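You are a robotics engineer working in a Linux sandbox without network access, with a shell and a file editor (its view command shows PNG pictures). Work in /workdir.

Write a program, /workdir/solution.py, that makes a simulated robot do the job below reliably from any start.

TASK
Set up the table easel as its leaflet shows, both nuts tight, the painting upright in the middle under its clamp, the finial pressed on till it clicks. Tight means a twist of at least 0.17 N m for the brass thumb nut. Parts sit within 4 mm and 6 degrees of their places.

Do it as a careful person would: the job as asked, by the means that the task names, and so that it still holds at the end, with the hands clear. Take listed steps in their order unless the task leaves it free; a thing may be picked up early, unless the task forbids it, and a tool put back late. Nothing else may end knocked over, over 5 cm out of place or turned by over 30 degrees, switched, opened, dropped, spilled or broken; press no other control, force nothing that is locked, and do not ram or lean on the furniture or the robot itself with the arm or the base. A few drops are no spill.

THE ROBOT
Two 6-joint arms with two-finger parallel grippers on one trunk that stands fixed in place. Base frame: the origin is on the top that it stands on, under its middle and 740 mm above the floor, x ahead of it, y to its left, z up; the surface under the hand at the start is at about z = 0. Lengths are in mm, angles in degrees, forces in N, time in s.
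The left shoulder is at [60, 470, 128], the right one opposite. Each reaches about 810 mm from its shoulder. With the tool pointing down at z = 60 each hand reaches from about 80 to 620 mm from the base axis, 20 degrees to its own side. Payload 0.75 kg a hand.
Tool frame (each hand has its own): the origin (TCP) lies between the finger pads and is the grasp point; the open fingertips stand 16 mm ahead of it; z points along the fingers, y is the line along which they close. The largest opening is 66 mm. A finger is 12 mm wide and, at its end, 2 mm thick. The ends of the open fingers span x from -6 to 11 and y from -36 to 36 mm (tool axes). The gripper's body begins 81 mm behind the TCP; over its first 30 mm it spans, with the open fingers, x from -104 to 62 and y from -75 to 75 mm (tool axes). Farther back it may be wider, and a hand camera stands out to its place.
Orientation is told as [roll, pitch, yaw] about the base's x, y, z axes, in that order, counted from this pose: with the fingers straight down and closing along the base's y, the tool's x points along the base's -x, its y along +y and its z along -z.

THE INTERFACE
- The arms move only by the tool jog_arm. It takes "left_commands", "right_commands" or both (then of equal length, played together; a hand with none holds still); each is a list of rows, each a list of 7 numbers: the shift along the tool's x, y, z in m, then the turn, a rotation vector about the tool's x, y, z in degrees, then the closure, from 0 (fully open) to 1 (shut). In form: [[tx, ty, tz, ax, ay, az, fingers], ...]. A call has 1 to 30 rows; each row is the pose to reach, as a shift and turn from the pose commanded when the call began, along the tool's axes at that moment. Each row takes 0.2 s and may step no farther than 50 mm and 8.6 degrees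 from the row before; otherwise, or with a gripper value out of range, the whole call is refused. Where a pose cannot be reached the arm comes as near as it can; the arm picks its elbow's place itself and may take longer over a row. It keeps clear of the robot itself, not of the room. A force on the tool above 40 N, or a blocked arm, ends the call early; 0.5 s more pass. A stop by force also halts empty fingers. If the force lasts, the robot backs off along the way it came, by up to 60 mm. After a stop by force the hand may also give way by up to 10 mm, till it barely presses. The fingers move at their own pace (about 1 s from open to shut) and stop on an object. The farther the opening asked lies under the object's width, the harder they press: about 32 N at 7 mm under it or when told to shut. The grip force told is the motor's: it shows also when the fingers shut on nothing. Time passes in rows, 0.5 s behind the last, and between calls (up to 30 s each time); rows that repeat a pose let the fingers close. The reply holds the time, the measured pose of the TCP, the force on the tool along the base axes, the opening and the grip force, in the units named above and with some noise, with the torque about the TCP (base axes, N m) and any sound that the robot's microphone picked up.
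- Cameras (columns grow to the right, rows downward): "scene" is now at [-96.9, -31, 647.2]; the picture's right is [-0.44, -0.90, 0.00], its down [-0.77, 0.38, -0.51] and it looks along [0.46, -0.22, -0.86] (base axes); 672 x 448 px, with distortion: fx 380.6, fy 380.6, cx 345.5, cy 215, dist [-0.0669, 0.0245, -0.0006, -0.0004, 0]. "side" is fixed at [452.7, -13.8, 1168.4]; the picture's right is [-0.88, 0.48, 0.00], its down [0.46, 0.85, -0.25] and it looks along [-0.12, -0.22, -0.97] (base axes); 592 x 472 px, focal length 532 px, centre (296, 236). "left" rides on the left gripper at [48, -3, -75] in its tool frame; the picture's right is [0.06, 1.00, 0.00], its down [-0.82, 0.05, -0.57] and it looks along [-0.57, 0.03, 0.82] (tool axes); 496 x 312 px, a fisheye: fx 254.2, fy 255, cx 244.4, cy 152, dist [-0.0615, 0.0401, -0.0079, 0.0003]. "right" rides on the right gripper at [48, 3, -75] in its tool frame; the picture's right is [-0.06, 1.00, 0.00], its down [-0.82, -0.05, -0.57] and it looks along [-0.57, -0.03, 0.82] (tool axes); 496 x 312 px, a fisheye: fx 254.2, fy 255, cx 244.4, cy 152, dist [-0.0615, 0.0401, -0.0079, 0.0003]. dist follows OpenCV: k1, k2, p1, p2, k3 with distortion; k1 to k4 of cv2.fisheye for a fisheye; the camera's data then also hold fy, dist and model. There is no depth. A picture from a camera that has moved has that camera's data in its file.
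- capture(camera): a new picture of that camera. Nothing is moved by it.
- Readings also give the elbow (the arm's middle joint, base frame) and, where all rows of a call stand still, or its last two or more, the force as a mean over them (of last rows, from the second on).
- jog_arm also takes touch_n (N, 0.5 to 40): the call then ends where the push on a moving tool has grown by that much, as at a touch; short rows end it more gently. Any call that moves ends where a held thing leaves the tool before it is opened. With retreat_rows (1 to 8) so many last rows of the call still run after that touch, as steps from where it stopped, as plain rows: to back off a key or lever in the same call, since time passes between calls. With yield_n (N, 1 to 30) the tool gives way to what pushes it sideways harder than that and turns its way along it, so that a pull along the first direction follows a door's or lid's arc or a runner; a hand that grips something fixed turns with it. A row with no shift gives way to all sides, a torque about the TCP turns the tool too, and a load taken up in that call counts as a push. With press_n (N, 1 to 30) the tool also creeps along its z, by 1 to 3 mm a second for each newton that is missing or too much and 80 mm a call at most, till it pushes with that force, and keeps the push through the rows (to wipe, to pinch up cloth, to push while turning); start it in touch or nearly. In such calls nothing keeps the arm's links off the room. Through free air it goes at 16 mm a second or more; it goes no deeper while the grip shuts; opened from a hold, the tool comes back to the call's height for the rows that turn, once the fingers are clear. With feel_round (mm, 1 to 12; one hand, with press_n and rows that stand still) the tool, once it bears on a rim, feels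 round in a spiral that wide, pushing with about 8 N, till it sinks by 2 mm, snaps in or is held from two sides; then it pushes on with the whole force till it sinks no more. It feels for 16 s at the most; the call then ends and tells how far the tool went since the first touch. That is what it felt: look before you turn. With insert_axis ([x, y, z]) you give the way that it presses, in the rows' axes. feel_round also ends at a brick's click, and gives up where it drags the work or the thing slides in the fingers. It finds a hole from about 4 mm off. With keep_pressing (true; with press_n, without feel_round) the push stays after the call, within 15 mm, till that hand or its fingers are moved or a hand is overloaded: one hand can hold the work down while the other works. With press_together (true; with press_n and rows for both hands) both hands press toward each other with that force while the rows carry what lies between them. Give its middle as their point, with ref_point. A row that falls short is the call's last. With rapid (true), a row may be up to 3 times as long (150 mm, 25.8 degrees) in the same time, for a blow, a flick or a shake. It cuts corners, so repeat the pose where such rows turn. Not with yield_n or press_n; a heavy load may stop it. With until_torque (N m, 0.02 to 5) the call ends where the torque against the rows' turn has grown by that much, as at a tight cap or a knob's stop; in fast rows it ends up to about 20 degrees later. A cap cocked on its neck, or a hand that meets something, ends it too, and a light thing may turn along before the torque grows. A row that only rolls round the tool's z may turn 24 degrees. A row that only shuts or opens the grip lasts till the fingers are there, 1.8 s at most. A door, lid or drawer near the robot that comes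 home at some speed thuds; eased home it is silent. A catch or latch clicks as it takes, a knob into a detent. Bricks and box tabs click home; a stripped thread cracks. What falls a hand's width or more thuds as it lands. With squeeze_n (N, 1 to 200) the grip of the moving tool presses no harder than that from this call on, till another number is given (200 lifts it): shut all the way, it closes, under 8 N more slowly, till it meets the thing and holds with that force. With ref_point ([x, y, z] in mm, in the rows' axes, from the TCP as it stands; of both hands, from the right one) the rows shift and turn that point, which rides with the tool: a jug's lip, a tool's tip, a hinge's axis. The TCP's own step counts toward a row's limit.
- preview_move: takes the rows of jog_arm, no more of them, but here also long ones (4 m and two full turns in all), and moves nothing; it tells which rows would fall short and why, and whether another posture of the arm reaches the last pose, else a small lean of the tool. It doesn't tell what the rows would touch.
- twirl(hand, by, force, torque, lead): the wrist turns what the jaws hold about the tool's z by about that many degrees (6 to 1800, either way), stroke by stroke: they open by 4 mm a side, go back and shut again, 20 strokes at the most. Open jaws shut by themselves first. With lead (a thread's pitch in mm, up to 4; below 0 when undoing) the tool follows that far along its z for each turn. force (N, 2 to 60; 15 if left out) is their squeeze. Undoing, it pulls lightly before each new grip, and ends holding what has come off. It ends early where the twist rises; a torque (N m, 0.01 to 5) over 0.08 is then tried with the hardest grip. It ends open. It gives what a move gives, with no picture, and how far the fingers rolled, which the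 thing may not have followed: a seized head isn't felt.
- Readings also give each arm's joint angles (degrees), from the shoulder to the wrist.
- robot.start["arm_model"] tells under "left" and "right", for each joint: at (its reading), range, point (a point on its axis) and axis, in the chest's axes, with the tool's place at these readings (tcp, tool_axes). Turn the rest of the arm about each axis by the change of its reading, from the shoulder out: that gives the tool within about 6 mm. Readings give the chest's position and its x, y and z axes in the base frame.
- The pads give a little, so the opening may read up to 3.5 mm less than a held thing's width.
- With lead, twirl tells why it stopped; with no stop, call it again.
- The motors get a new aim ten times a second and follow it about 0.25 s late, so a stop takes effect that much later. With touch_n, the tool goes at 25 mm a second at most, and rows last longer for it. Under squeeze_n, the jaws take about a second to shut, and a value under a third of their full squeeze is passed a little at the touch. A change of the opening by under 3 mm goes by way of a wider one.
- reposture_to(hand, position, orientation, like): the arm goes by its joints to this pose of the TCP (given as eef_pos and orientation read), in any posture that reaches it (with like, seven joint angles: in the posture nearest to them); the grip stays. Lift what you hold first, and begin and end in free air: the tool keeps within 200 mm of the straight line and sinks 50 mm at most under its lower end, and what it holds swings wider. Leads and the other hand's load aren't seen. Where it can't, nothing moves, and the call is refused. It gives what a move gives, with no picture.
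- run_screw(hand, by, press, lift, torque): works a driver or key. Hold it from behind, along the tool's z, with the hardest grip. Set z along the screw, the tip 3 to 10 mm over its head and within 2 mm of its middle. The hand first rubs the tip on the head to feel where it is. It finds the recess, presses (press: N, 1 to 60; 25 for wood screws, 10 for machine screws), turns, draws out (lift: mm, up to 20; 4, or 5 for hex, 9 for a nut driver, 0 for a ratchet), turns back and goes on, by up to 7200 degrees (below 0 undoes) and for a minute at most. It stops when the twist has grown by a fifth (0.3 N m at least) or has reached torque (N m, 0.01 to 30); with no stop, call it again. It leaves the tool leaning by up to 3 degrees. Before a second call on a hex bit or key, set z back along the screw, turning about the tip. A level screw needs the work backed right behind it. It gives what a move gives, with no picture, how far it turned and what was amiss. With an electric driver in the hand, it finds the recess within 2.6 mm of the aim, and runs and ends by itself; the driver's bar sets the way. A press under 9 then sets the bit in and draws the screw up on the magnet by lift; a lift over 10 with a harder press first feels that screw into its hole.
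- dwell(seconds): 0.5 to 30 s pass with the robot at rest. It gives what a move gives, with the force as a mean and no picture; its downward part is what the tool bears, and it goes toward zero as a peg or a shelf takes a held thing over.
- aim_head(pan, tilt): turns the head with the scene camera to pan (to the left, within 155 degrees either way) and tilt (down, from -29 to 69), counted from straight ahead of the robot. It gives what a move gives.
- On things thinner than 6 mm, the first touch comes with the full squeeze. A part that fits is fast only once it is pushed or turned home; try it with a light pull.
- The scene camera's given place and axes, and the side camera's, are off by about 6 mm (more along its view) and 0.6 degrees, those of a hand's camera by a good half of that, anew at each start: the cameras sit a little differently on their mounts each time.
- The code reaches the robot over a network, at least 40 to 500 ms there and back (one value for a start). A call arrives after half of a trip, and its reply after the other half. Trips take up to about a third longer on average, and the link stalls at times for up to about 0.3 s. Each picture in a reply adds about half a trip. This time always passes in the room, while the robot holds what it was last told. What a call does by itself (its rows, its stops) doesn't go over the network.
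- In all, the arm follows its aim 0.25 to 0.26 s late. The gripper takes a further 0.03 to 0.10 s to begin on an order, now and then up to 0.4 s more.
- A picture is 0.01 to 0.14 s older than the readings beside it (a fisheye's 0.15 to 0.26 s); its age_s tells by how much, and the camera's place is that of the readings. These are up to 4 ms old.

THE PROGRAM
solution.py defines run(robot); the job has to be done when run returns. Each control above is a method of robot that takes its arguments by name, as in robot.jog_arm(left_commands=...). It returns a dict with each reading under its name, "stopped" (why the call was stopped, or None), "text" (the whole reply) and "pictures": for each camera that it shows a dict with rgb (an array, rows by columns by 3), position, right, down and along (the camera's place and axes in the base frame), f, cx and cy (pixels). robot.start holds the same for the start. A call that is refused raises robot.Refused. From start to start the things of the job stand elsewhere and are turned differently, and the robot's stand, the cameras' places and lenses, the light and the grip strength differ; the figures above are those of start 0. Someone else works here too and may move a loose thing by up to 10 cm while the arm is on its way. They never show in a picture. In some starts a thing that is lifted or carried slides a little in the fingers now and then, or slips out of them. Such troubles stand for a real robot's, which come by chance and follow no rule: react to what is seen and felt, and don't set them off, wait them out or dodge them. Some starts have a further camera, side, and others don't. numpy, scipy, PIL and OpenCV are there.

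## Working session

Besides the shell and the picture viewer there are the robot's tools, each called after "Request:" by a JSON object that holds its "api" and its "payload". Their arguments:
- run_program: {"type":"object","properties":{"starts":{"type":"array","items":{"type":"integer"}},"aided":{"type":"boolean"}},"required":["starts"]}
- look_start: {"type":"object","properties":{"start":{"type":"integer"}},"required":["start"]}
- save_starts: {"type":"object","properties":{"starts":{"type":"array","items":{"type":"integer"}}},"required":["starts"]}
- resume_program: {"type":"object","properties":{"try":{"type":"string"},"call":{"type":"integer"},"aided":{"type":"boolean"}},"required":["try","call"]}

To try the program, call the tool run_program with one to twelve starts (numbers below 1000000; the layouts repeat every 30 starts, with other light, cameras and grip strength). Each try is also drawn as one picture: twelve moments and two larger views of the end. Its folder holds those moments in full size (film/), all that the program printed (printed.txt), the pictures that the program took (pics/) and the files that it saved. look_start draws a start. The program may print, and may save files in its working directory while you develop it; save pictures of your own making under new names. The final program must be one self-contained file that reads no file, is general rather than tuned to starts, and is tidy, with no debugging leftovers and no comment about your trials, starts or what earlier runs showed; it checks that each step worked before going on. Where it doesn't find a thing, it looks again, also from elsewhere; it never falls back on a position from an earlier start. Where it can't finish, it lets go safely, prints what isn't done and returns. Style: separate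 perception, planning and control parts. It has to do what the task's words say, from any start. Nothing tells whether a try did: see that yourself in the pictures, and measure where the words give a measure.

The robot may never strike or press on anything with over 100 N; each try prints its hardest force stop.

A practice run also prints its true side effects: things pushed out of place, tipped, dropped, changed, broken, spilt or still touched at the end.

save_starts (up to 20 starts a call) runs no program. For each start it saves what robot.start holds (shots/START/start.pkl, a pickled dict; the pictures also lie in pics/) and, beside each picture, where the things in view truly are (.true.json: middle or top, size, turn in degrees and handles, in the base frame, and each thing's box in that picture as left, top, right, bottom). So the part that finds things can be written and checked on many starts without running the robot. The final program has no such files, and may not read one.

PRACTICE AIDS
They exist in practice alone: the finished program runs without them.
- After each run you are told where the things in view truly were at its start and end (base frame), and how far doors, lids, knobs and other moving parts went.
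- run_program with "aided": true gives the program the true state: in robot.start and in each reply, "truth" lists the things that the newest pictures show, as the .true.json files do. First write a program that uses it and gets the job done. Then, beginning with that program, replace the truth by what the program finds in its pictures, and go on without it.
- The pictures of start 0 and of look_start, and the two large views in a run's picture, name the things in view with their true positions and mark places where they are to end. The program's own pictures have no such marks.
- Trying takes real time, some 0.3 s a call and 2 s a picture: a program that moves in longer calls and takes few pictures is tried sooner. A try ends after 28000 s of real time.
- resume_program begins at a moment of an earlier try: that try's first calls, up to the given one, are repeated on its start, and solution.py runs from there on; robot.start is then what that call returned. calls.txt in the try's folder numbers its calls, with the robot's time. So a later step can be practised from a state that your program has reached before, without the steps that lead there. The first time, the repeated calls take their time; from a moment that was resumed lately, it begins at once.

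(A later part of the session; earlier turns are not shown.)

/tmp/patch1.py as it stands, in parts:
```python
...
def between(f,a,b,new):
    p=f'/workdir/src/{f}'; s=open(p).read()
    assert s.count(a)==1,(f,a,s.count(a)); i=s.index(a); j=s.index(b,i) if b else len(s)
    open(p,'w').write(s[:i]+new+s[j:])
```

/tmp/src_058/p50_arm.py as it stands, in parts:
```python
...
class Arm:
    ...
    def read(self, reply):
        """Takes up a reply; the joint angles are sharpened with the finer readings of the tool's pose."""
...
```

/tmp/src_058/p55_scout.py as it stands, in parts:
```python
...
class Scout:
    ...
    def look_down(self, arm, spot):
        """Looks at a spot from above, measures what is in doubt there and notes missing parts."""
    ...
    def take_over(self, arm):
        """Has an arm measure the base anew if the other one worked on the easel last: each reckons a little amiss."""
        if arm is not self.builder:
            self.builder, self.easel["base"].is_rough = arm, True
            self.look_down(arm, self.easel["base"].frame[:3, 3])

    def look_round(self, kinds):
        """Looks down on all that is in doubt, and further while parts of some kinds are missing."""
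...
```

View /workdir/v/a.png

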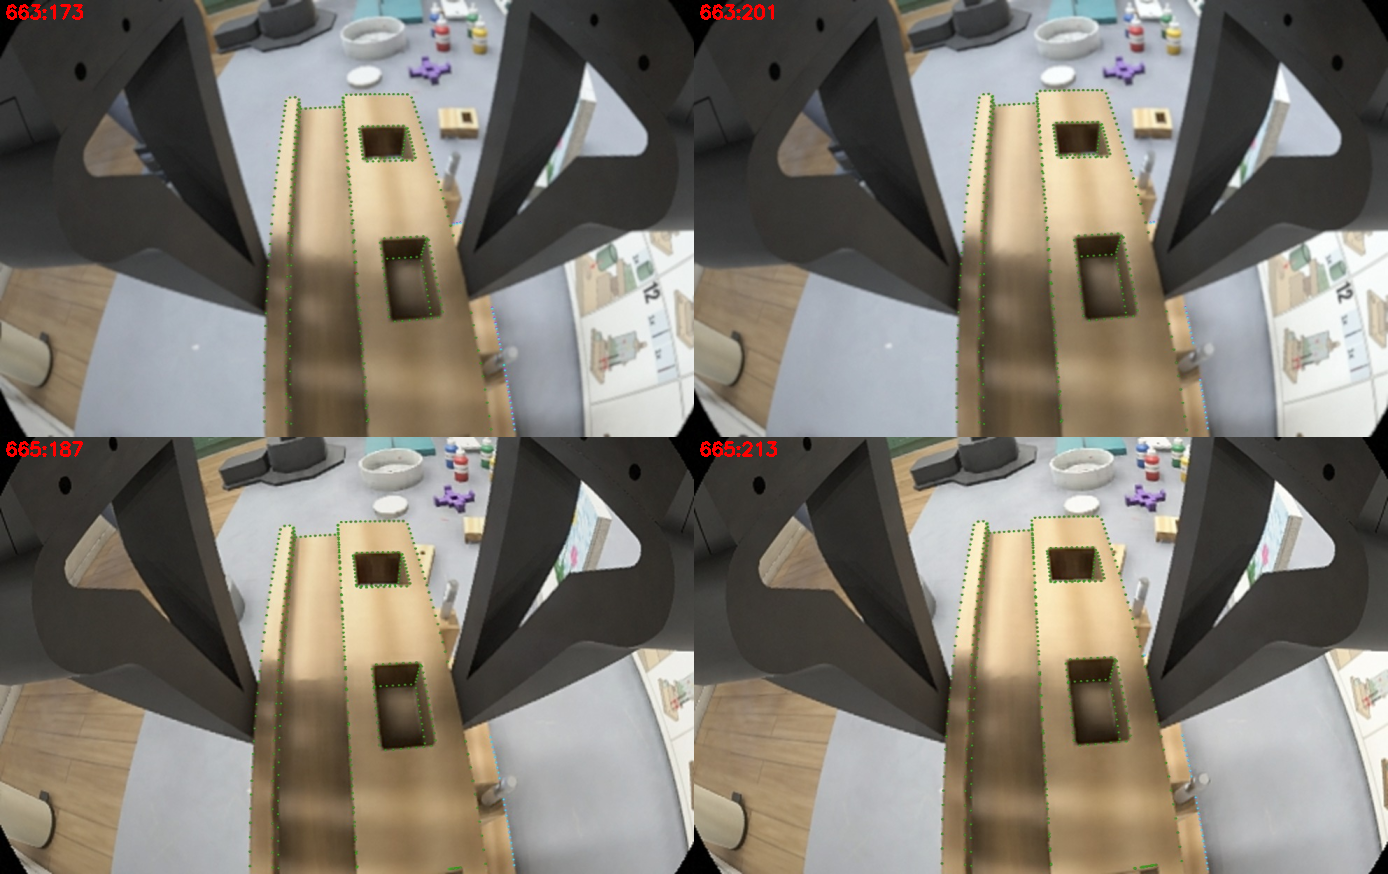

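```bash
cd /workdir; cat > /tmp/e1.py <<'EOF'
exec(open('/tmp/patch1.py').read())
between('p55_scout.py','    def take_over(self, arm):','    def look_round(self',
'''    def take_over(self, arm):
        """Has an empty hand measure the base anew if that is in doubt, as it is when the other arm worked on the
        easel last: each reckons a little amiss."""
        base = self.easel["base"]
        base.is_rough |= arm is not self.builder
        self.builder = arm
        if base.is_rough:
            self.look_down(arm, base.frame[:3, 3])

''')
EOF
python3 /tmp/e1.py; grep -n -A12 "def take_over" src/p55_scout.py
for x in "660 7 right" "662 7 right" "663 7 right" "662 12 dipper" "664 12 dipper" "667 12 dipper"; do set -- $x; echo "== $1 $3"; awk "/STEP $2 /,/RESULT $3/" runs/059_start$1/log.txt | grep "INJECTED\|SETBACK\|work\|picked\|RESULT" | cut -c1-140 | awk '{k=$3 $4 $5; if(k!=p) print; p=k}' | head -22; done; python3 dev/dx.py 2 0.7 059_start662:160 059_start662:218 059_start671:161 059_start671:164
```

```text
116:    def take_over(self, arm):
117-        """Has an empty hand measure the base anew if that is in doubt, as it is when the other arm worked on the
118-        easel last: each reckons a little amiss."""
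119-        base = self.easel["base"]
120-        base.is_rough |= arm is not self.builder
121-        self.builder = arm
122-        if base.is_rough:
123-            self.look_down(arm, base.frame[:3, 3])
124-
125-    def look_round(self, kinds):
126-        """Looks down on all that is in doubt, and further while parts of some kinds are missing."""
127-        arm, spots = self.use("right"), list(LOOK_SPOTS)
128-        while spots:
== 660 right
[326 577s] SETBACK no grasp was found
[613 1000s] RESULT right nut False
== 662 right
[312 1117s]  work nut [ 286. -459.   14.] right cost 31.45 tilt -140 w 23.5 open 41.5 relay [144. -64.  12.]
[314 1131s] SETBACK the nut isn't where it was seen
[316 1134s]  work nut [ 287. -460.   -0.] right cost 3.73 tilt 28 w 23.5 open 41.5 
[320 1149s] SETBACK the nut isn't where it was seen
[325 1162s]  work nut [ 287. -460.   -0.] right cost 3.72 tilt 28 w 23.5 open 41.5 
[329 1177s] SETBACK the nut isn't where it was seen
[333 1187s]  work nut [ 287. -460.   -0.] right cost 3.71 tilt 28 w 23.5 open 41.5 
[337 1201s] SETBACK the nut isn't where it was seen
[341 1212s]  work nut [ 287. -460.   -0.] right cost 3.7 tilt 28 w 23.5 open 41.5 
[345 1227s] SETBACK the nut isn't where it was seen
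[349 1237s]  work nut [ 287. -460.   -0.] right cost 3.73 tilt 28 w 23.5 open 41.5 
[358 1251s]  picked 22.6 q [-15.   6. 133.  22.  64.  31.]
[361 1256s] INJECTED 3 [ 331. -435.  140.]
[361 1256s] SETBACK injected drop
[366 1264s]  work nut [ 320. -447.   14.] right cost 77.24 tilt -160 w 23.5 open 41.5 relay [ 390. -180.   14.]
[375 1285s]  picked 22.5 q [-11.   0. 137.  26.  50.  61.]
[385 1305s]  work nut [ 390. -180.   14.] right cost 30.58 tilt -140 w 23.5 open 41.5 relay [144. -64.  12.]
[387 1315s] SETBACK the nut isn't where it was seen
[393 1326s]  work nut [ 389. -180.   14.] right cost 30.38 tilt -140 w 23.5 open 41.5 relay [294. -26.  12.]
[395 1338s] SETBACK the nut isn't where it was seen
[395 1338s] RESULT right nut False
== 663 right
[334 686s] SETBACK no grasp was found
[348 775s] RESULT right nut False
== 662 dipper
[395 1338s]  work dipper [ 494. -496.    0.] right cost 1.26 tilt 0 w 40 open 58.0 
[406 1354s]  picked 38.8 q [-4. 24. 95.  0. 62. 26.]
[409 1359s] INJECTED 3 [ 508. -495.  208.]
[409 1359s] SETBACK injected drop
[412 1362s]  work dipper [ 489. -535.   20.] right cost 22.98 tilt 90 w 40 open 58.0 relay [319.  -0.  20.]
[421 1395s]  picked 39.0 q [ -7.  12. 118. -18.  30. 126.]
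[434 1420s]  work dipper [286.  10.  20.] right cost 3.81 tilt 40 w 40 open 58.0 
[436 1427s]  work dipper [252.  -8.  20.] left cost 7.95 tilt 40 w 40 open 58.0 
[454 1489s] SETBACK the dipper isn't where it was seen
[456 1494s]  work dipper [249.  -8.  20.] left cost 7.28 tilt 40 w 40 open 58.0 
[458 1505s] SETBACK the dipper isn't where it was seen
[462 1514s]  work dipper [282.  12.  20.] right cost 3.9 tilt 40 w 40 open 58.0 
[467 1533s]  work dipper [251.  -8.  20.] left cost 7.97 tilt 40 w 40 open 58.0 
[473 1570s] SETBACK the dipper isn't where it was seen
[477 1579s]  work dipper [282.  12.  20.] right cost 3.92 tilt 40 w 40 open 58.0 
[482 1597s]  work dipper [252.  -8.  20.] left cost 7.95 tilt 40 w 40 open 58.0 
[488 1634s] SETBACK the dipper isn't where it was seen
[492 1643s]  work dipper [282.  12.  20.] right cost 3.9 tilt 40 w 40 open 58.0 
[497 1662s]  work dipper [251.  -8.  20.] left cost 7.96 tilt 40 w 40 open 58.0 
[503 1699s] SETBACK the dipper isn't where it was seen
[507 1708s]  work dipper [282.  12.  20.] right cost 3.91 tilt 40 w 40 open 58.0 
[512 1726s]  work dipper [252.  -8.  20.] left cost 7.97 tilt 40 w 40 open 58.0 
== 664 dipper
[360 781s]  work dipper [ 453. -499.   -0.] right cost 2.29 tilt 15 w 40 open 58.0 
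[368 794s]  picked 39.2 q [-10.  24.  97.  11.  71.  38.]
[371 801s] INJECTED 8 [ 505. -471.  227.]
[371 801s] SETBACK injected drop
[378 812s] SETBACK no grasp was found
[390 885s] RESULT dipper False
== 667 dipper
[319 720s]  work dipper [ 428. -521.   -0.] right cost 1.77 tilt 0 w 40 open 58.0 
[327 735s]  picked 38.3 q [ -7.  13. 112.  -0.  55. -75.]
[330 742s] INJECTED 11 [ 476. -373.  290.]
[330 742s] SETBACK injected drop
[333 748s]  work dipper [ 439. -415.   20.] right cost 25.42 tilt 90 w 40 open 58.0 relay [140.  46.  20.]
[342 779s]  picked 38.8 q [  16.   27.   95.  -18.   74. -133.]
[351 800s]  work dipper [140.  46.  20.] right cost 3.76 tilt 40 w 40 open 58.0 
[353 803s] SETBACK the dipper isn't where it was seen
[355 810s]  work dipper [162.  12.  20.] left cost 7.93 tilt 40 w 40 open 58.0 
[372 874s] SETBACK the dipper isn't where it was seen
[410 969s]  work dipper [161.  10.  20.] left cost 8.1 tilt 40 w 40 open 58.0 
[413 994s] SETBACK the dipper isn't where it was seen
[448 1068s]  work dipper [161.  12.  20.] left cost 8.3 tilt 40 w 40 open 58.0 
[451 1095s]  work dipper [137.  43.  20.] left cost 8.37 tilt 40 w 40 open 58.0 
[453 1115s] SETBACK the dipper isn't where it was seen
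[459 1129s]  work dipper [138.  44.  20.] right cost 4.56 tilt 40 w 40 open 58.0 
[465 1151s]  work dipper [160.  13.  20.] left cost 8.22 tilt 40 w 40 open 58.0 
[471 1190s] SETBACK the dipper isn't where it was seen
[499 1260s]  work dipper [161.  12.  20.] left cost 8.09 tilt 40 w 40 open 58.0 
[502 1287s]  work dipper [136.  46.  20.] left cost 8.21 tilt 40 w 40 open 58.0 
[504 1305s] SETBACK the dipper isn't where it was seen
[510 1319s]  work dipper [138.  44.  20.] right cost 4.56 tilt 40 w 40 open 58.0 
```

View /workdir/v/a.png

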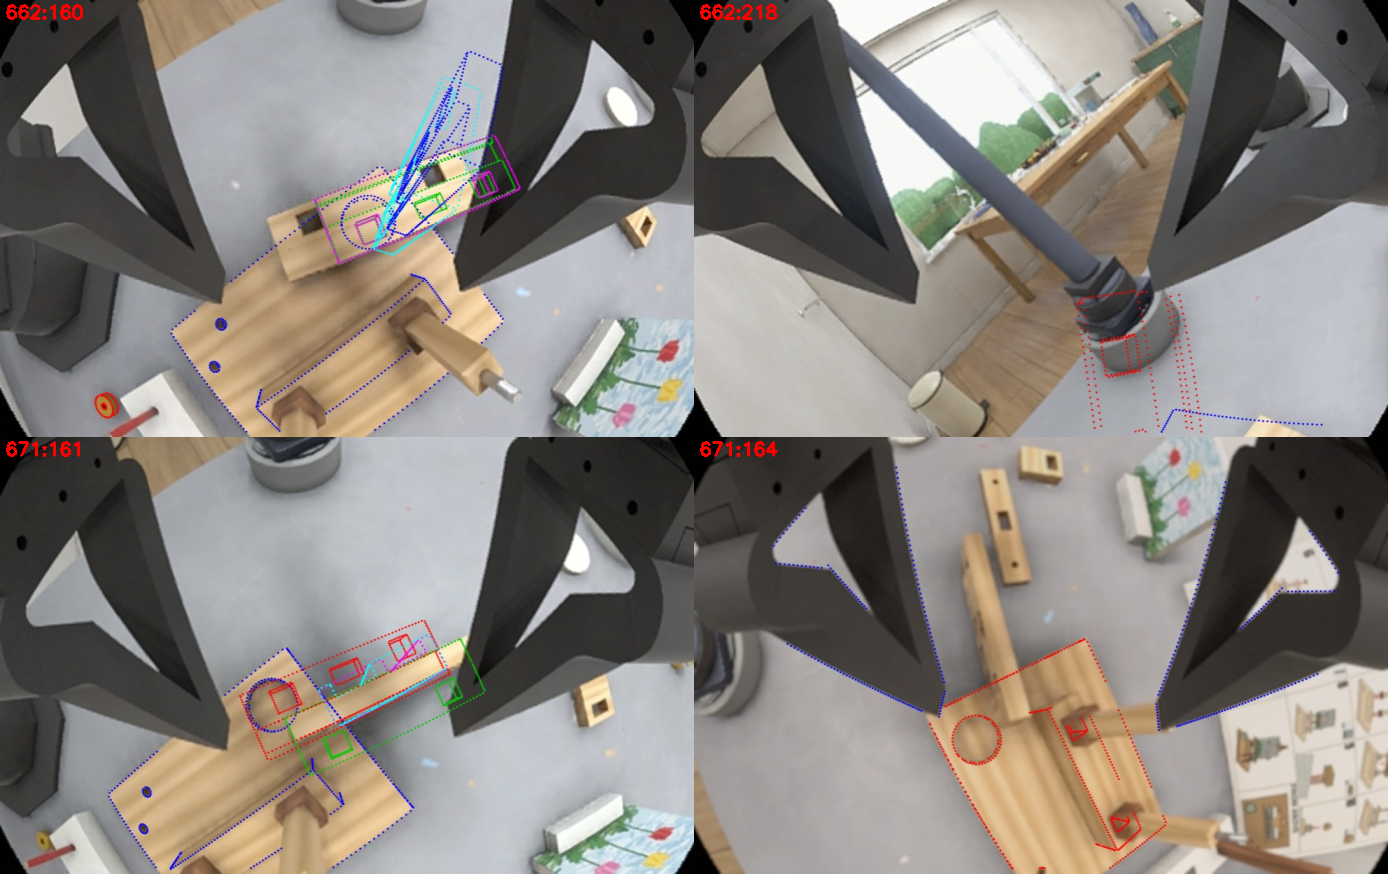

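```bash
cd /workdir; cat src/p32_find.py; sed -n 60,204p src/p20_parts.py
```

```text
# ----------------------------------------------------------------------------
# Perception: finding things anywhere in a picture, by colour and outline
# ----------------------------------------------------------------------------
TABLE = np.array([(-20.0, 700.0), (-660.0, 280.0)])
# The ranges of log(red / green), log(blue / green) and log(green), counted from the table's grey.
COLOURS = {"light wood": ((0.09, 0.36), (-0.56, -0.15), (-0.85, 2)),
           "dark wood": ((0.12, 0.7), (-0.6, -0.04), (-2.6, -0.35)),
           "brass": ((0.03, 0.4), (-3, -0.48), (-1.6, 2)),
           "green": ((-0.4, -0.055), (-0.3, -0.04), (-1.3, 0.3)),
           "painted": ((-1, -0.035), (-1.5, 0.2), (-1.2, 2)),
           "white": ((-0.05, 0.08), (-0.15, 0.03), (0.09, 2)),
           "red": ((0.28, 3), (-0.22, 0.3), (-2, 2)),
           "blue": ((-2, 0.1), (-0.05, 3), (-2.5, -0.12))}

Find = collections.namedtuple("Find", "merit frame edges", defaults=(0,))


def table_grid(spacing, limits=TABLE):
    xs, ys = np.meshgrid(*(np.arange(low, high, spacing) for low, high in limits))
    return np.c_[xs.ravel(), ys.ravel(), np.zeros(xs.size)]


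@functools.cache
def probes(kind):
    """Points well within a part for each of its colours, and points that span its outline."""
    chance, inner = np.random.default_rng(0), collections.defaultdict(list)
    for solid, colour in zip(kind.shape.solids, kind.colours):
        points = apply(solid.frame, chance.uniform(*solid.bounds, size=(400, 3)))
        depth = min(1.5, np.ptp(solid.bounds, axis=0).min() / 4)
        points = points[(solid.distance(points) < -depth) & kind.shape.contains(points)]
        inner[colour].extend(points[:int(np.ptp(solid.bounds, axis=0).prod() ** (1 / 3) * 3) + 1])
    hull = kind.shape.points[ConvexHull(kind.shape.points).vertices]
    inner = {colour: chance.permutation(points)[:48] for colour, points in inner.items()}
    return inner, chance.permutation(hull)[:32]


class Ground:
    """The table with those of some things that are low enough for a fallen part to lie or lean on."""

    def __init__(self, things=()):
        slabs = ((thing.bulk.frames[0], thing.bulk.halves[0]) for thing in things)
        self.slabs = [(frame, half) for frame, half in slabs if frame[2, 2] > 0.99 and frame[2, 3] + half[2] < 30]

    def heights(self, points, margin=0.0):
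        heights = np.zeros(len(points))
        for frame, half in self.slabs:
            is_over = np.all(np.abs(apply(inverse(frame), points)[:, :2]) < half[:2] + margin, axis=1)
            heights = np.maximum(heights, is_over * (frame[2, 3] + half[2]))
        return heights

    def settled(self, kind, frame, margin):
        """The frame, tilted and raised so that the part's middle lies as low as the ground lets it."""
        underside = kind.shape.points[(kind.shape.points - kind.shape.centre) @ frame[2, :3] < 0]
        for _ in range(3 if np.ptp(self.heights(apply(frame, underside), margin)) else 0):
            points, middle = apply(frame, underside), apply(frame, kind.shape.centre)
            rates = np.c_[np.ones(len(points)), np.radians(np.cross(points - middle, Z)[:, :2])]
            rise, *tilt = linprog((1, 0, 0), -rates, points[:, 2] - self.heights(points, margin),
                                  bounds=[(None, None), (-15, 15), (-15, 15)]).x
            frame = pose(middle + rise * Z, turn(np.r_[tilt, 0])) @ moved(frame, -middle)
        return frame

    def leanings(self, kind, frame):
        """The frames in which a long part, that seems to lie level at a frame, may lean on something."""
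        frames = (self.settled(kind, frame, margin) for margin in (2, 9) if kind.shape.radius > 30)
        return [other for other in frames if np.linalg.norm(difference(other, frame)[3:]) > 3]


class Finder:
    """Looks for things in a view, apart from what is known to show in it."""

    def __init__(self, view, hiding=Bulk()):
        self.view, self.to_camera, self.known, self.maps = view, inverse(view.pose), [], {}
        self.free = view.shows(np.dstack(np.meshgrid(*map(np.arange, view.size))), 1).astype(np.float32)
        self.cover(Bulk.joined([hiding, *(shape.bulk.at(view.pose @ frame) for shape, frame in view.blockers)]))
        self.unhidden, self.ground = self.free.copy(), Ground()
        red, green, blue = np.moveaxis(np.log(cv2.GaussianBlur(view.rgb, (0, 0), 0.7) + 8), 2, 0)
        tones = np.dstack([red - green, blue - green, green])
        pixels = self.pixels(table_grid(12))
        table = sample(tones, pixels[view.shows(pixels)])
        table = table[(table[:, 2] > np.log(70)) & (np.abs(table[:, :2]).max(axis=1) < 0.18)]
        self.tones = tones - (np.median(table, axis=0) if len(table) else np.float32([0, 0, 4.9]))
        burnt = self.tones[red > np.log(250)]
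        self.tones[red > np.log(250), 0] = np.maximum(burnt[:, 0], np.minimum(-0.8 * burnt[:, 1], 0.2))

    def pixels(self, points):
        return self.view.project(apply(self.to_camera, points))

    def cover(self, bulk):
        corners = np.array(list(itertools.product(np.linspace(-1, 1, 3), repeat=3)))
        for frame, half in zip(bulk.frames, bulk.halves):
            pixels = self.pixels(apply(frame, corners * half))
            if self.view.shows(pixels).any():
                outline = cv2.convexHull(np.clip(pixels, -2000, 2000).round().astype(np.int32))
                cv2.fillConvexPoly(self.free, outline, 0.0)

    def add(self, *things):
        self.known += things
        self.cover(Bulk.joined(thing.bulk.grown(12 if thing.kind is LEAFLET else 2) for thing in things))

    def for_fallen(self, kind, things):
        """A finder that also looks on top of some things for a part, and tells it from a holder by its colour."""
        finder = copy.copy(self)
        finder.free, finder.ground = self.unhidden.copy(), Ground(things)
        finder.known = [thing for thing in things
                        if thing.kind in (BASE, RACK) and thing.kind.colours[0] != kind.colours[0]]
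        finder.add(*(thing for thing in things if thing not in finder.known))
        return finder

    def shown(self, kind, frame, others):
        """The pixels of those points within a part that are in view and that no other thing hides, and their share."""
        points = apply(self.to_camera @ frame, next(iter(probes(kind)[0].values())))
        pixels = self.view.project(points)
        is_shown = self.view.shows(pixels)
        for shape, place in self.view.blockers + [(other.kind.shape, self.to_camera @ other.frame) for other in others]:
            is_shown &= ~shape.hides(apply(inverse(place), points), inverse(place)[:3, 3])
        return pixels[is_shown], is_shown.mean()

    def colour_share(self, kind, frame, others):
        pixels, share = self.shown(kind, frame, others)
        return sample(self.likeness(kind.colours[0]), pixels).mean() if share else 0.0

    def likeness(self, colour):
        """A map of how much each pixel has the colour (0 to 1)."""
        if colour not in self.maps and colour == "printed":
            paper = cv2.morphologyEx(self.tones[..., 2], cv2.MORPH_CLOSE, np.ones((9, 9)))
            ink = cv2.GaussianBlur(np.minimum(paper - self.tones[..., 2], 0.3), (0, 0), 3)
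            ink = cv2.morphologyEx(ink, cv2.MORPH_CLOSE, np.ones((15, 15)))
            self.maps[colour] = np.clip(np.minimum(ink / 0.04 - 0.5, paper / 0.1 + 1.5), 0, 1)
        if colour not in self.maps:
            low, high = np.float32(COLOURS[colour]).T
            within = np.minimum(self.tones - low, high - self.tones) / np.float32([0.04, 0.06, 0.12])
            self.maps[colour] = np.clip(within.min(axis=2) + 0.5, 0, 1)
        return self.maps[colour]

    def share(self, colour, pixels):
        """For rows of pixels, how much of the free ones have the colour, and how much of them is free."""
        free = sample(self.free, pixels)
        return (sample(self.likeness(colour), pixels) * free).sum(axis=1) / (free.sum(axis=1) + 1), free.mean(axis=1)

    def colour_merits(self, kind, frame, shifts):
        """For shifts of a frame: how much more a part there would have its colour within its outline than round it."""
        inner, hull = probes(kind)
        merits = np.zeros(len(shifts))
        for colour, points in inner.items():
            share, free = self.share(colour, self.pixels(shifts[:, None] + apply(frame, points)))
            merits += share * np.minimum(2 * free, 0.7 + 0.3 * free) / len(inner)
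        likely = np.flatnonzero(merits > 0.25)
        if len(likely):
            angles = np.arange(16) * np.pi / 8
            ways = np.c_[np.cos(angles), np.sin(angles)]
            pixels = self.pixels(shifts[likely, None] + apply(frame, hull))
            rim = np.take_along_axis(pixels, (pixels @ ways.T).argmax(axis=1)[..., None], axis=1) + 3.5 * ways
            rim = np.concatenate([rim + share * (np.roll(rim, 1, axis=1) - rim) for share in (0.2, 0.5, 0.8)], axis=1)
            merits[likely] -= 0.8 * self.share(kind.colours[0], rim)[0]
        return merits

    def guesses(self, kind, rests, limits):
        """Frames of a part that rests on the ground in one of some poses, by colour alone, the best first."""
        colour, points = next(iter(probes(kind)[0].items()))
        near, found = cv2.blur(self.likeness(colour) * self.free, (9, 9)), []
        grid = table_grid(2 + min(np.prod(np.sort(kind.shape.high - kind.shape.low)[:2]) ** 0.5 / 8, 10), limits)
        grid[:, 2] = self.ground.heights(grid)
        pixels = functools.cache(lambda height: self.pixels(grid + height * Z))
        for rest in rests:
            middle = apply(rest, points.mean(axis=0))
            spots = grid[sample(near, pixels(round(middle[2]))) > 0.04] - middle * (1, 1, 0)
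            merits = self.colour_merits(kind, rest, spots)
            found += [Find(merits[index], moved(rest, spots[index])) for index in np.argsort(-merits)[:60]]
        return sorted((find for find in found if find.merit > 0.2), key=lambda find: -find.merit)

    def verified(self, kind, frame):
        """The fit of a part's edges about a frame, with the merit of edges and colour together."""
        doubt = lying_doubt(frame, 3 + kind.shape.radius / 15, 5)
        fit = locate(self.view, kind, frame, doubt, self.known, 3 + int(kind.shape.radius / 40), rides_along=True)
        colour = self.colour_merits(kind, fit.frame, np.zeros((1, 3)))[0]
        return Find(min(fit.share, fit.count / 16) + colour, fit.frame, fit.count)

    def find(self, kind, rests, limits=TABLE):
        """The best fit of a part in one of its resting poses."""
        tried, best = [], Find(0.0, None)
        for guess in self.guesses(kind, rests, limits):
            if len(tried) > 4 + len(rests) / 12 or guess.merit + 1.15 < best.merit:
                break
            if not any(is_alike(kind, guess.frame, other) for other in tried):
                tried.append(guess.frame)
                frames = [guess.frame, *self.ground.leanings(kind, guess.frame)]
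                best = max(best, *(self.verified(kind, frame) for frame in frames), key=lambda find: find.merit)
        return best

    def silhouette(self, kind, frame):
        outline = cv2.convexHull((16 * self.pixels(apply(frame, kind.shape.points))).round().astype(np.int32))
        return cv2.fillConvexPoly(np.zeros_like(self.free), outline, 1.0, shift=4) * self.free

    def by_silhouette(self, kind, frame, handicap):
        """A resting pose near a frame in which a convex part just covers the patch of its colour; else the frame."""
        patch = self.likeness(kind.colours[0]) * self.free * cv2.dilate(self.silhouette(kind, frame), np.ones((17, 17)))
        spots = table_grid(1.2, round_about(apply(frame, kind.shape.centre), 3.7))
        poses = [resting(kind, np.eye(4)), *(turn for rest in kind.rests for turn in tumbled_poses(kind, rest))]

        def overlap(place):
            covered = self.silhouette(kind, place)
            share = np.minimum(covered, patch).sum() / (np.maximum(covered, patch).sum() + 1)
            return share - handicap / 2 * (place[2, 2] < 0.9)

        best = max((moved(turn, spot) for turn in poses for spot in spots), key=overlap)
        return self.verified(kind, best).frame if overlap(best) > 0.8 else frame

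    def find_part(self, kind, handicap, limits=TABLE):
        """The best fit of a part that stands upright; given a handicap, also of a tumbled one that is better by that.
        Of poses that look alike, the one that accounts for more edges is favoured; the finial has too few for it."""
        upright = self.find(kind, upright_poses(kind), limits)
        finds = [upright, *(self.find(kind, tumbled_poses(kind, rest), limits) for rest in kind.rests if handicap)]
        most = max(find.edges for find in finds) + 1
        best = max(finds, key=lambda find: find.merit + 0.5 * find.edges / most - (0 if find is upright else handicap))
        if kind is FINIAL and handicap and best.merit:
            return best._replace(frame=self.by_silhouette(kind, best.frame, handicap))
        return best


def upright_poses(kind):
    return [spin(Z, yaw) for yaw in np.arange(0, kind.symmetry or 1, 15 if kind.shape.radius < 40 else 7.5)]


def tumbled_poses(kind, rest):
    is_round = abs(rest[2, 2]) > 0.9 and not kind.symmetry
    yaws = np.arange(0, 1 if is_round else 360, 15 if kind.shape.radius < 40 else 7.5)
    return [spin(Z, yaw) @ resting(kind, rest) for yaw in yaws]


def round_about(point, reach):
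    """The limits of a square on the table."""
    return point[:2, None] + (-reach, reach)


def lying_doubt(frame, across, yaw):
    """The covariance of a part that lies level in whatever pose, or that leans, told in its own axes."""
    across, height, tilt = (min(across, 3), 1, 5) if 0.7 < abs(frame[2, 2]) < 0.99 else (across, 0.3, 0.2)
    return carried(spreads(across, across, height, tilt, tilt, yaw), pose(rotation=frame))


def is_alike(kind, frame, other):
    """Whether a part would show about the same at two frames."""
    away = np.linalg.norm(apply(frame, kind.shape.centre) - apply(other, kind.shape.centre))
    return away < 8 + kind.shape.radius / 10 and any(np.trace(frame[:3, :3].T @ (other @ like)[:3, :3]) > 2.7
                                                    for like in kind.turns)


def find_side_wall(finder):
    """The shaded line where the wall at the robot's right meets the table, as the x axis of a frame."""
    frames = [lying(250, y, yaw) for y, yaw in itertools.product(np.arange(-720.0, -550, 2), np.arange(-6, 6.1, 0.5))]
    points = np.array([apply(frame, np.linspace(-200, 300, 60)[:, None] * X) for frame in frames])
    table, wall = (finder.pixels(points + aside * Y) for aside in (7, -7))
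    free = np.prod([sample(finder.free, pixels) * finder.view.shows(pixels) for pixels in (table, wall)], axis=0)
    steps = np.minimum(np.abs(sample(finder.tones, table) - sample(finder.tones, wall)).sum(axis=2), 0.3)
    merits = (steps * free).sum(axis=1) / (free.sum(axis=1) + 20) / 0.3
    return frames[merits.argmax()]
    grasps((0, 0, 13), 26, [0], SLIGHT + (40, -40)) + tumbled_grasps((0, 0, 13), 26, [0]))
LEDGE = Kind(
    "ledge", Shape([block((-80, 80), (-2.4, 25), (0, 16)), block((-80, 80), (-25, -2.4), (0, 10)),
                    block((-80, 80), (-25, -20), (10, 16))],
                   [*(bar(18, 17.2, (0, 16), x, 11) for x in POST_XS), bar(23.6, 13.2, (5, 16), 0, 11)]),
    "light wood", 360,
    [grasp for x, cost in ((0, 0), (-45, 4), (45, 4)) for grasp in grasps((x, 0, 9), 50, [0, 180], SLIGHT, cost)]
    + tumbled_grasps((0, 0, 9), 50, [0, 180], height=16), (ON_TOP, ON_RIGHT, ON_LEFT))
RAIL = Kind(
    "head rail", Shape([bar(136, 26.6, (0, 14))], [*(rod(7.2, (0, 14), x) for x in POST_XS), bar(23.6, 13.2, (0, 14))]),
    "light wood", 180, grasps((0, 0, 9), 26.6, [0], SLIGHT))
NUT = Kind(
    "nut", Shape([turned([(9, 3), (11.7, 4.4), (11.7, 14)]), rod(14, (0, 3))], [rod(6.3, (0, 14))]), "brass", 0,
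    grasps((0, 0, 10), 23.5, [0], SLIGHT + (40,), pinch=PINCH * Z)
    + grasps((0, 0, 10), 23.5, [0], (15, 22, 30, 40), 1, pinch=np.array([4.0, 0, 11]))
    + grasps((0, 0, 9), 23.5, [0], (10, 15, 20, 25, 32, 40, 50), 4, pinch=np.array([7.0, 0, 13]))
    + tumbled_grasps((0, 0, 10), 23.5, [0], height=14), (ON_FRONT, ON_TOP))
MAST = Kind(
    "mast", Shape([bevelled(22, 12, 190, 2.3), turned([(3.5, 190), (3.5, 199), (2.5, 200)])]), "dark wood", 180,
    grasps((0, 0, 140), 22, [90], ASKANCE) + grasps((0, 0, 140), 12, [0], ASKANCE, cost=0.5)
    + tumbled_grasps((0, 0, 96), 22, [90], ()) + tumbled_grasps((0, 0, 96), 12, [0], ()), (ON_FRONT, ON_RIGHT))
PAINTING = Kind(
    "painting", Shape([bar(130, 14, (0, 150))]), "painted", 360,
    [grasp for x, tilts, cost in ((-46, (0, 8, -12), 0), (46, (54, 66), 0), (-54, (-20, -28, -36), 1))
     for sign, yaw in ((1, 0), (-1, 180)) for grasp in grasps((sign * x, 0, 134), 14, [yaw], tilts, cost)])
CLAMP = Kind(
    "clamp", Shape([block((-20, 20), (-1.8, 24.5), (0, 20)), block((-20, 20), (-19.7, -1.8), (5.5, 20)),
                    block((-20, 20), (-24.5, -19.7), (0, 20))], [bar(23.8, 13.7, (0, 20), 0, 11.5)]),
    "light wood", 360,
    grasps((0, 9, 14), 40, [90, 270], SLIGHT) + grasps((0, 0, 12), 49, [0, 180], SLIGHT, cost=1)
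    + tumbled_grasps((0, 0, 12), 40, [90, 270], height=20) + tumbled_grasps((0, 0, 12), 49, [0, 180], height=20),
    (ON_TOP, ON_FRONT, ON_BACK, ON_RIGHT, ON_LEFT))
FINIAL = Kind(
    "finial", Shape([turned([(10.9, 0), (10.9, 10.7), (10.2, 14.4), (8.3, 17.6), (5.4, 20.1), (1.9, 21.4)])]),
    "light wood", 0, grasps((0, 0, 9), 22, [0], SLIGHT) + tumbled_grasps((0, 0, 9), 22, [0]))
DIPPER = Kind(
    "dipper", Shape([turned([(19.3, 0), (20, 38)])], [rod(34, (4, 38))]), "green", 0,
    grasps((0, 0, 27), 40, [0], SLIGHT + (40, -40)) + tumbled_grasps((0, 0, 22), 40, [0], height=38),
    (ON_FRONT, ON_TOP))
BRUSH_SHAPE = Shape([turned([(4, 0), (3.9, 50), (3.45, 92)]), turned([(3.35, 92), (3.05, 107.8)]),
                     turned([(2.9, 107.8), (3.6, 114.9), (2.5, 122), (0.6, 128)])], bands=[(3.45, 92), (3.05, 107.8)])
BRUSH_GRASPS = (grasps((0, 0, 72), 7.4, [0], ASKANCE) + grasps((0, 0, 92), 6.9, [0], ASKANCE, cost=1)
                + tumbled_grasps((0, 0, 56), 7.6, [0], ()))
RED_BRUSH = Kind("red brush", BRUSH_SHAPE, ["red"], 0, BRUSH_GRASPS)
BLUE_BRUSH = Kind("blue brush", BRUSH_SHAPE, ["blue"], 0, BRUSH_GRASPS)
# How a brush is put into a post's hole of the rack, toward one of its corners, and how it topples on from there.
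LEANS = [spin(Z, yaw) @ shift(-2.1) @ spin(Y, 12) for yaw in (45, 135, 225, 315)]
TOPPLE = shift(-1.5) @ spin(Y, 13)
RACK = Kind("rack", Shape([bar(60, 260, (0, 26))]), "white", 180)
STAND = Kind("stand", Shape([bar(90, 50, (0, 25))]), "white", 180)
LEAFLET = Kind("leaflet", Shape([bar(422, 3, (0, 301), frame=shift(z=2) @ spin(X, -30))]), "printed", 360)
CONTENTS = {RACK: [(kind, shift(0, y, 6)) for kind, y in ((RED_BRUSH, -105.7), (BLUE_BRUSH, -60.7), (POST, -10.7),
                                                          (POST, 44.3), (MAST, 99.3))],
            STAND: [(PAINTING, shift(z=8))]}
FULL_RACK = Kind(
    "full rack", Shape([*RACK.shape.solids, bar(16, 16, (26, 135), 0, -10.7), bar(16, 16, (26, 135), 0, 44.3),
                        bar(22, 12, (26, 196), 0, 99.3)]), ["white", "light wood", "light wood", "dark wood"], 360)
FULL_STAND = Kind("full stand", Shape([bar(130, 14, (8, 158)), *STAND.shape.solids]), ["painted", "white"], 360)
FASTENERS = NUT, FINIAL
# The turns in which a part looks much the same from afar.
MISTAKABLE = {LEDGE: (0, 180), CLAMP: (0, 90, 180, 270)}


class Step(collections.namedtuple("Step", "name kind place gates entry slide snug", defaults=(0.0, np.eye(4)))):
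    """A part's place in the base's axes, and its gates: the parts that guide it there, each with the point where its
    close fit begins. Then two heights over that place: where it first comes level with the easel, and from where it
    may be left to slide down by itself. Last, how it is nudged as it is set down."""


def on_beam(name, kind, place, gates, *rest, **named):
    gates = [(guide, apply(BEAM, point)) for guide, point in gates]
    return Step(name, kind, BEAM @ shift(*place), gates, *rest, **named)


def on_base(name, kind, spot, floor):
    return Step(name, kind, shift(*spot, floor), [("base", np.array([*spot, 22.0]))], 22 - floor)


def is_hole(spot):
    """Whether a spot to put a part aside is a hole in the rack, and not one on the table."""
    return spot[2, 2] > 0.9 and spot[2, 3] > 3


def on_table(kind, spot):
    return Step(kind.name, kind, spot, [], 20.0 if is_hole(spot) else 0.0)


def at_rest(spot):
    """Where a part ends that is let go of at a spot."""
    return spot @ TOPPLE if is_hole(spot) else spot


def way_up(frame):
    """The way that a part is lifted from a frame: along its z, unless it has tumbled."""
    return frame[:3, 2] if frame[2, 2] > 0.7 else Z


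def raised(frame, height):
    return moved(frame, height * way_up(frame))


def resting(kind, rest):
    """The pose of a part that rests on the table in some turn, with its middle over the origin."""
    return moved(rest, -apply(rest, kind.shape.centre) * (1, 1, 0) - kind.shape.bulk.at(rest).lowest() * Z)


BASE_STEP = on_table(BASE, np.eye(4))
HANDS = list(zip(("left", "right"), POST_XS))
SHOULDERS, STUDS = ([(hand + " post", (x, 0, height)) for hand, x in HANDS] for height in (104, 130.5))
STEPS = [
    *(on_beam(hand + " post", POST, (x, 0, -24), [("base", (x, 0, 0))], 24) for hand, x in HANDS),
    *(on_beam(hand + " collar", COLLAR, (x, 0, 0), [gate], 131, 55) for (hand, x), gate in zip(HANDS, SHOULDERS)),
    on_beam("ledge", LEDGE, (0, -11, 22), SHOULDERS, 109, 45),
    on_beam("head rail", RAIL, (0, 0, 105), STUDS, 26),
    *(on_beam(hand + " nut", NUT, (x, 0, 119), [gate], 12) for (hand, x), gate in zip(HANDS, STUDS)),
    on_beam("mast", MAST, (0, 0, 27), [("head rail", (0, 0, 119)), ("ledge", (0, 0, 38))], 106),
    on_beam("painting", PAINTING, (0, -21.5, 32), [("ledge", (0, -21.5, 38))], 6, snug=shift(y=2.5) @ spin(X, 2)),
    on_beam("clamp", CLAMP, (0, -11.5, 176.5), [("mast", (0, 0, 216))], 50.5, snug=shift(y=1.5)),
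    on_beam("finial", FINIAL, (0, 0, 217), [("mast", (0, 0, 226.5))], 10),
    on_base("dipper", DIPPER, RECESS, 12),
    on_base("red brush", RED_BRUSH, RED_HOLE, 6),
    on_base("blue brush", BLUE_BRUSH, BLUE_HOLE, 6)]


class Thing:
    """A part in the room, where it was last seen. Once it is on the easel, step tells where it belongs.

    It is rough while its place is in doubt, and fast unless it has still to be screwed or pressed on.
    """

    def __init__(self, kind, frame, holder=None):
        self.kind, self.frame, self.holder, self.step = kind, frame, holder, None
        self.is_rough, self.is_missed, self.is_fast, self.failed_picks = True, False, kind not in FASTENERS, []

    @property
    def bulk(self):
        return self.kind.shape.bulk.at(self.frame)

    @property
    def middle(self):
        return apply(self.frame, self.kind.shape.centre)

    @property
    def is_loose(self):
        return bool(self.kind.grasps) and self.holder is None
```

```bash
cd /workdir; grep "^\[\(43[4-6]\|45[4-8]\|46[2-7]\) " runs/059_start662/log.txt | grep -i dipper | cut -c1-120 | head -40; echo; grep "^\[\(35[1-5]\|372\) " runs/059_start667/log.txt | grep -i dipper | cut -c1-120 | head -30; python3 dev/dx.py 3 0.5 059_start662:436 059_start662:454 059_start662:458 059_start667:353 059_start667:355 059_start667:372
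```

```text
[434 1420s]  work dipper [286.  10.  20.] right cost 3.81 tilt 40 w 40 open 58.0 
[436 1427s]   find dipper 1.02 [271.   3.   0.] 0 up [0. 0. 1.]
[436 1427s]   find dipper 1.65 [252.  -8.  20.] 121 up [0. 1. 0.]
[436 1427s]   find dipper 0.9 [239. -19.  38.] 0 up [-0.  0. -1.]
[436 1427s]    fit dipper 0.86/54 [ 0.   0.2 -0.3 -0.1 -0.4 -0. ]
[436 1427s]   confirm dipper True colour 0.86 [252.  -8.] 120
[436 1427s]  work dipper [252.  -8.  20.] left cost 7.95 tilt 40 w 40 open 58.0 
[454 1489s]    fit dipper 1.00/23 [ 3.4  0.1 -1.4  0.  -0.8  0. ]
[454 1489s]   confirm dipper False colour 0.10 [252.  -8.] 120
[454 1489s] SETBACK the dipper isn't where it was seen
[456 1494s]   find dipper 0.75 [266.   3.  -0.] 0 up [0. 0. 1.]
[456 1494s]   find dipper 1.52 [249.  -8.  20.] 120 up [0. 1. 0.]
[456 1494s]   find dipper 0.83 [265.   4.  38.] 0 up [ 0. -0. -1.]
[456 1494s]  work dipper [249.  -8.  20.] left cost 7.28 tilt 40 w 40 open 58.0 
[458 1505s]   find dipper 0.27 [267. -13.  20.] -30 up [-0.  1.  0.]
[458 1505s]    fit dipper 0.95/19 [ 1.3  0.  -0.1  0.   0.1  0. ]
[458 1505s]   confirm dipper False colour 0.00 [249.  -8.] 120
[458 1505s] SETBACK the dipper isn't where it was seen
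[462 1514s]   find dipper 0.73 [264.   3.   0.] 0 up [0. 0. 1.]
[462 1514s]   find dipper 1.59 [282.  12.  20.] -60 up [ 0.  1. -0.]
[462 1514s]   find dipper 1.0 [263.   5.  38.] 0 up [ 0. -0. -1.]
[462 1514s]  work dipper [282.  12.  20.] right cost 3.9 tilt 40 w 40 open 58.0 
[467 1533s]   find dipper 1.03 [271.   3.   0.] 0 up [-0. -0.  1.]
[467 1533s]   find dipper 1.68 [252.  -8.  20.] 120 up [-0.  1.  0.]
[467 1533s]   find dipper 1.01 [236. -12.  38.] 0 up [-0. -0. -1.]
[467 1533s]    fit dipper 0.84/71 [ 0.   0.2 -0.4 -0.1 -0.1 -0. ]
[467 1533s]   confirm dipper True colour 0.91 [251.  -8.] 120
[467 1533s]  work dipper [251.  -8.  20.] left cost 7.97 tilt 40 w 40 open 58.0 

[351 800s]  work dipper [140.  46.  20.] right cost 3.76 tilt 40 w 40 open 58.0 
[353 803s]   find dipper 0.71 [153.  31.  -0.] 0 up [0. 0. 1.]
[353 803s]   find dipper 1.0 [179. -20.  20.] -150 up [-0.  1. -0.]
[353 803s]   find dipper 1.01 [166.  -2.  38.] 0 up [-0.  0. -1.]
[353 803s]    fit dipper 0.26/29 [-0.3 -0.   1.3  0.3  0.8 -0. ]
[353 803s]   confirm dipper False colour 0.31 [140.  46.] 30
[353 803s] SETBACK the dipper isn't where it was seen
[355 810s]   find dipper 0.82 [151.  29.  -0.] 0 up [-0. -0.  1.]
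[355 810s]   find dipper 1.67 [162.  12.  20.] -151 up [ 0.  1. -0.]
[355 810s]   find dipper 0.94 [150.  28.  38.] 0 up [-0.  0. -1.]
[355 810s]  work dipper [162.  12.  20.] left cost 7.93 tilt 40 w 40 open 58.0 
[372 874s]   find dipper 0.66 [147.  24.   0.] 0 up [-0.  0.  1.]
[372 874s]   find dipper 1.16 [145.  58.  20.] -59 up [-0.  1.  0.]
[372 874s]   find dipper 0.88 [129.  57.  38.] 0 up [ 0. -0. -1.]
[372 874s]    fit dipper 0.36/5 [-9.5 -0.1 -6.7  0.   2.9 -0. ]
[372 874s]   confirm dipper False colour 0.98 [145.  58.] -59
[372 874s] SETBACK the dipper isn't where it was seen
```

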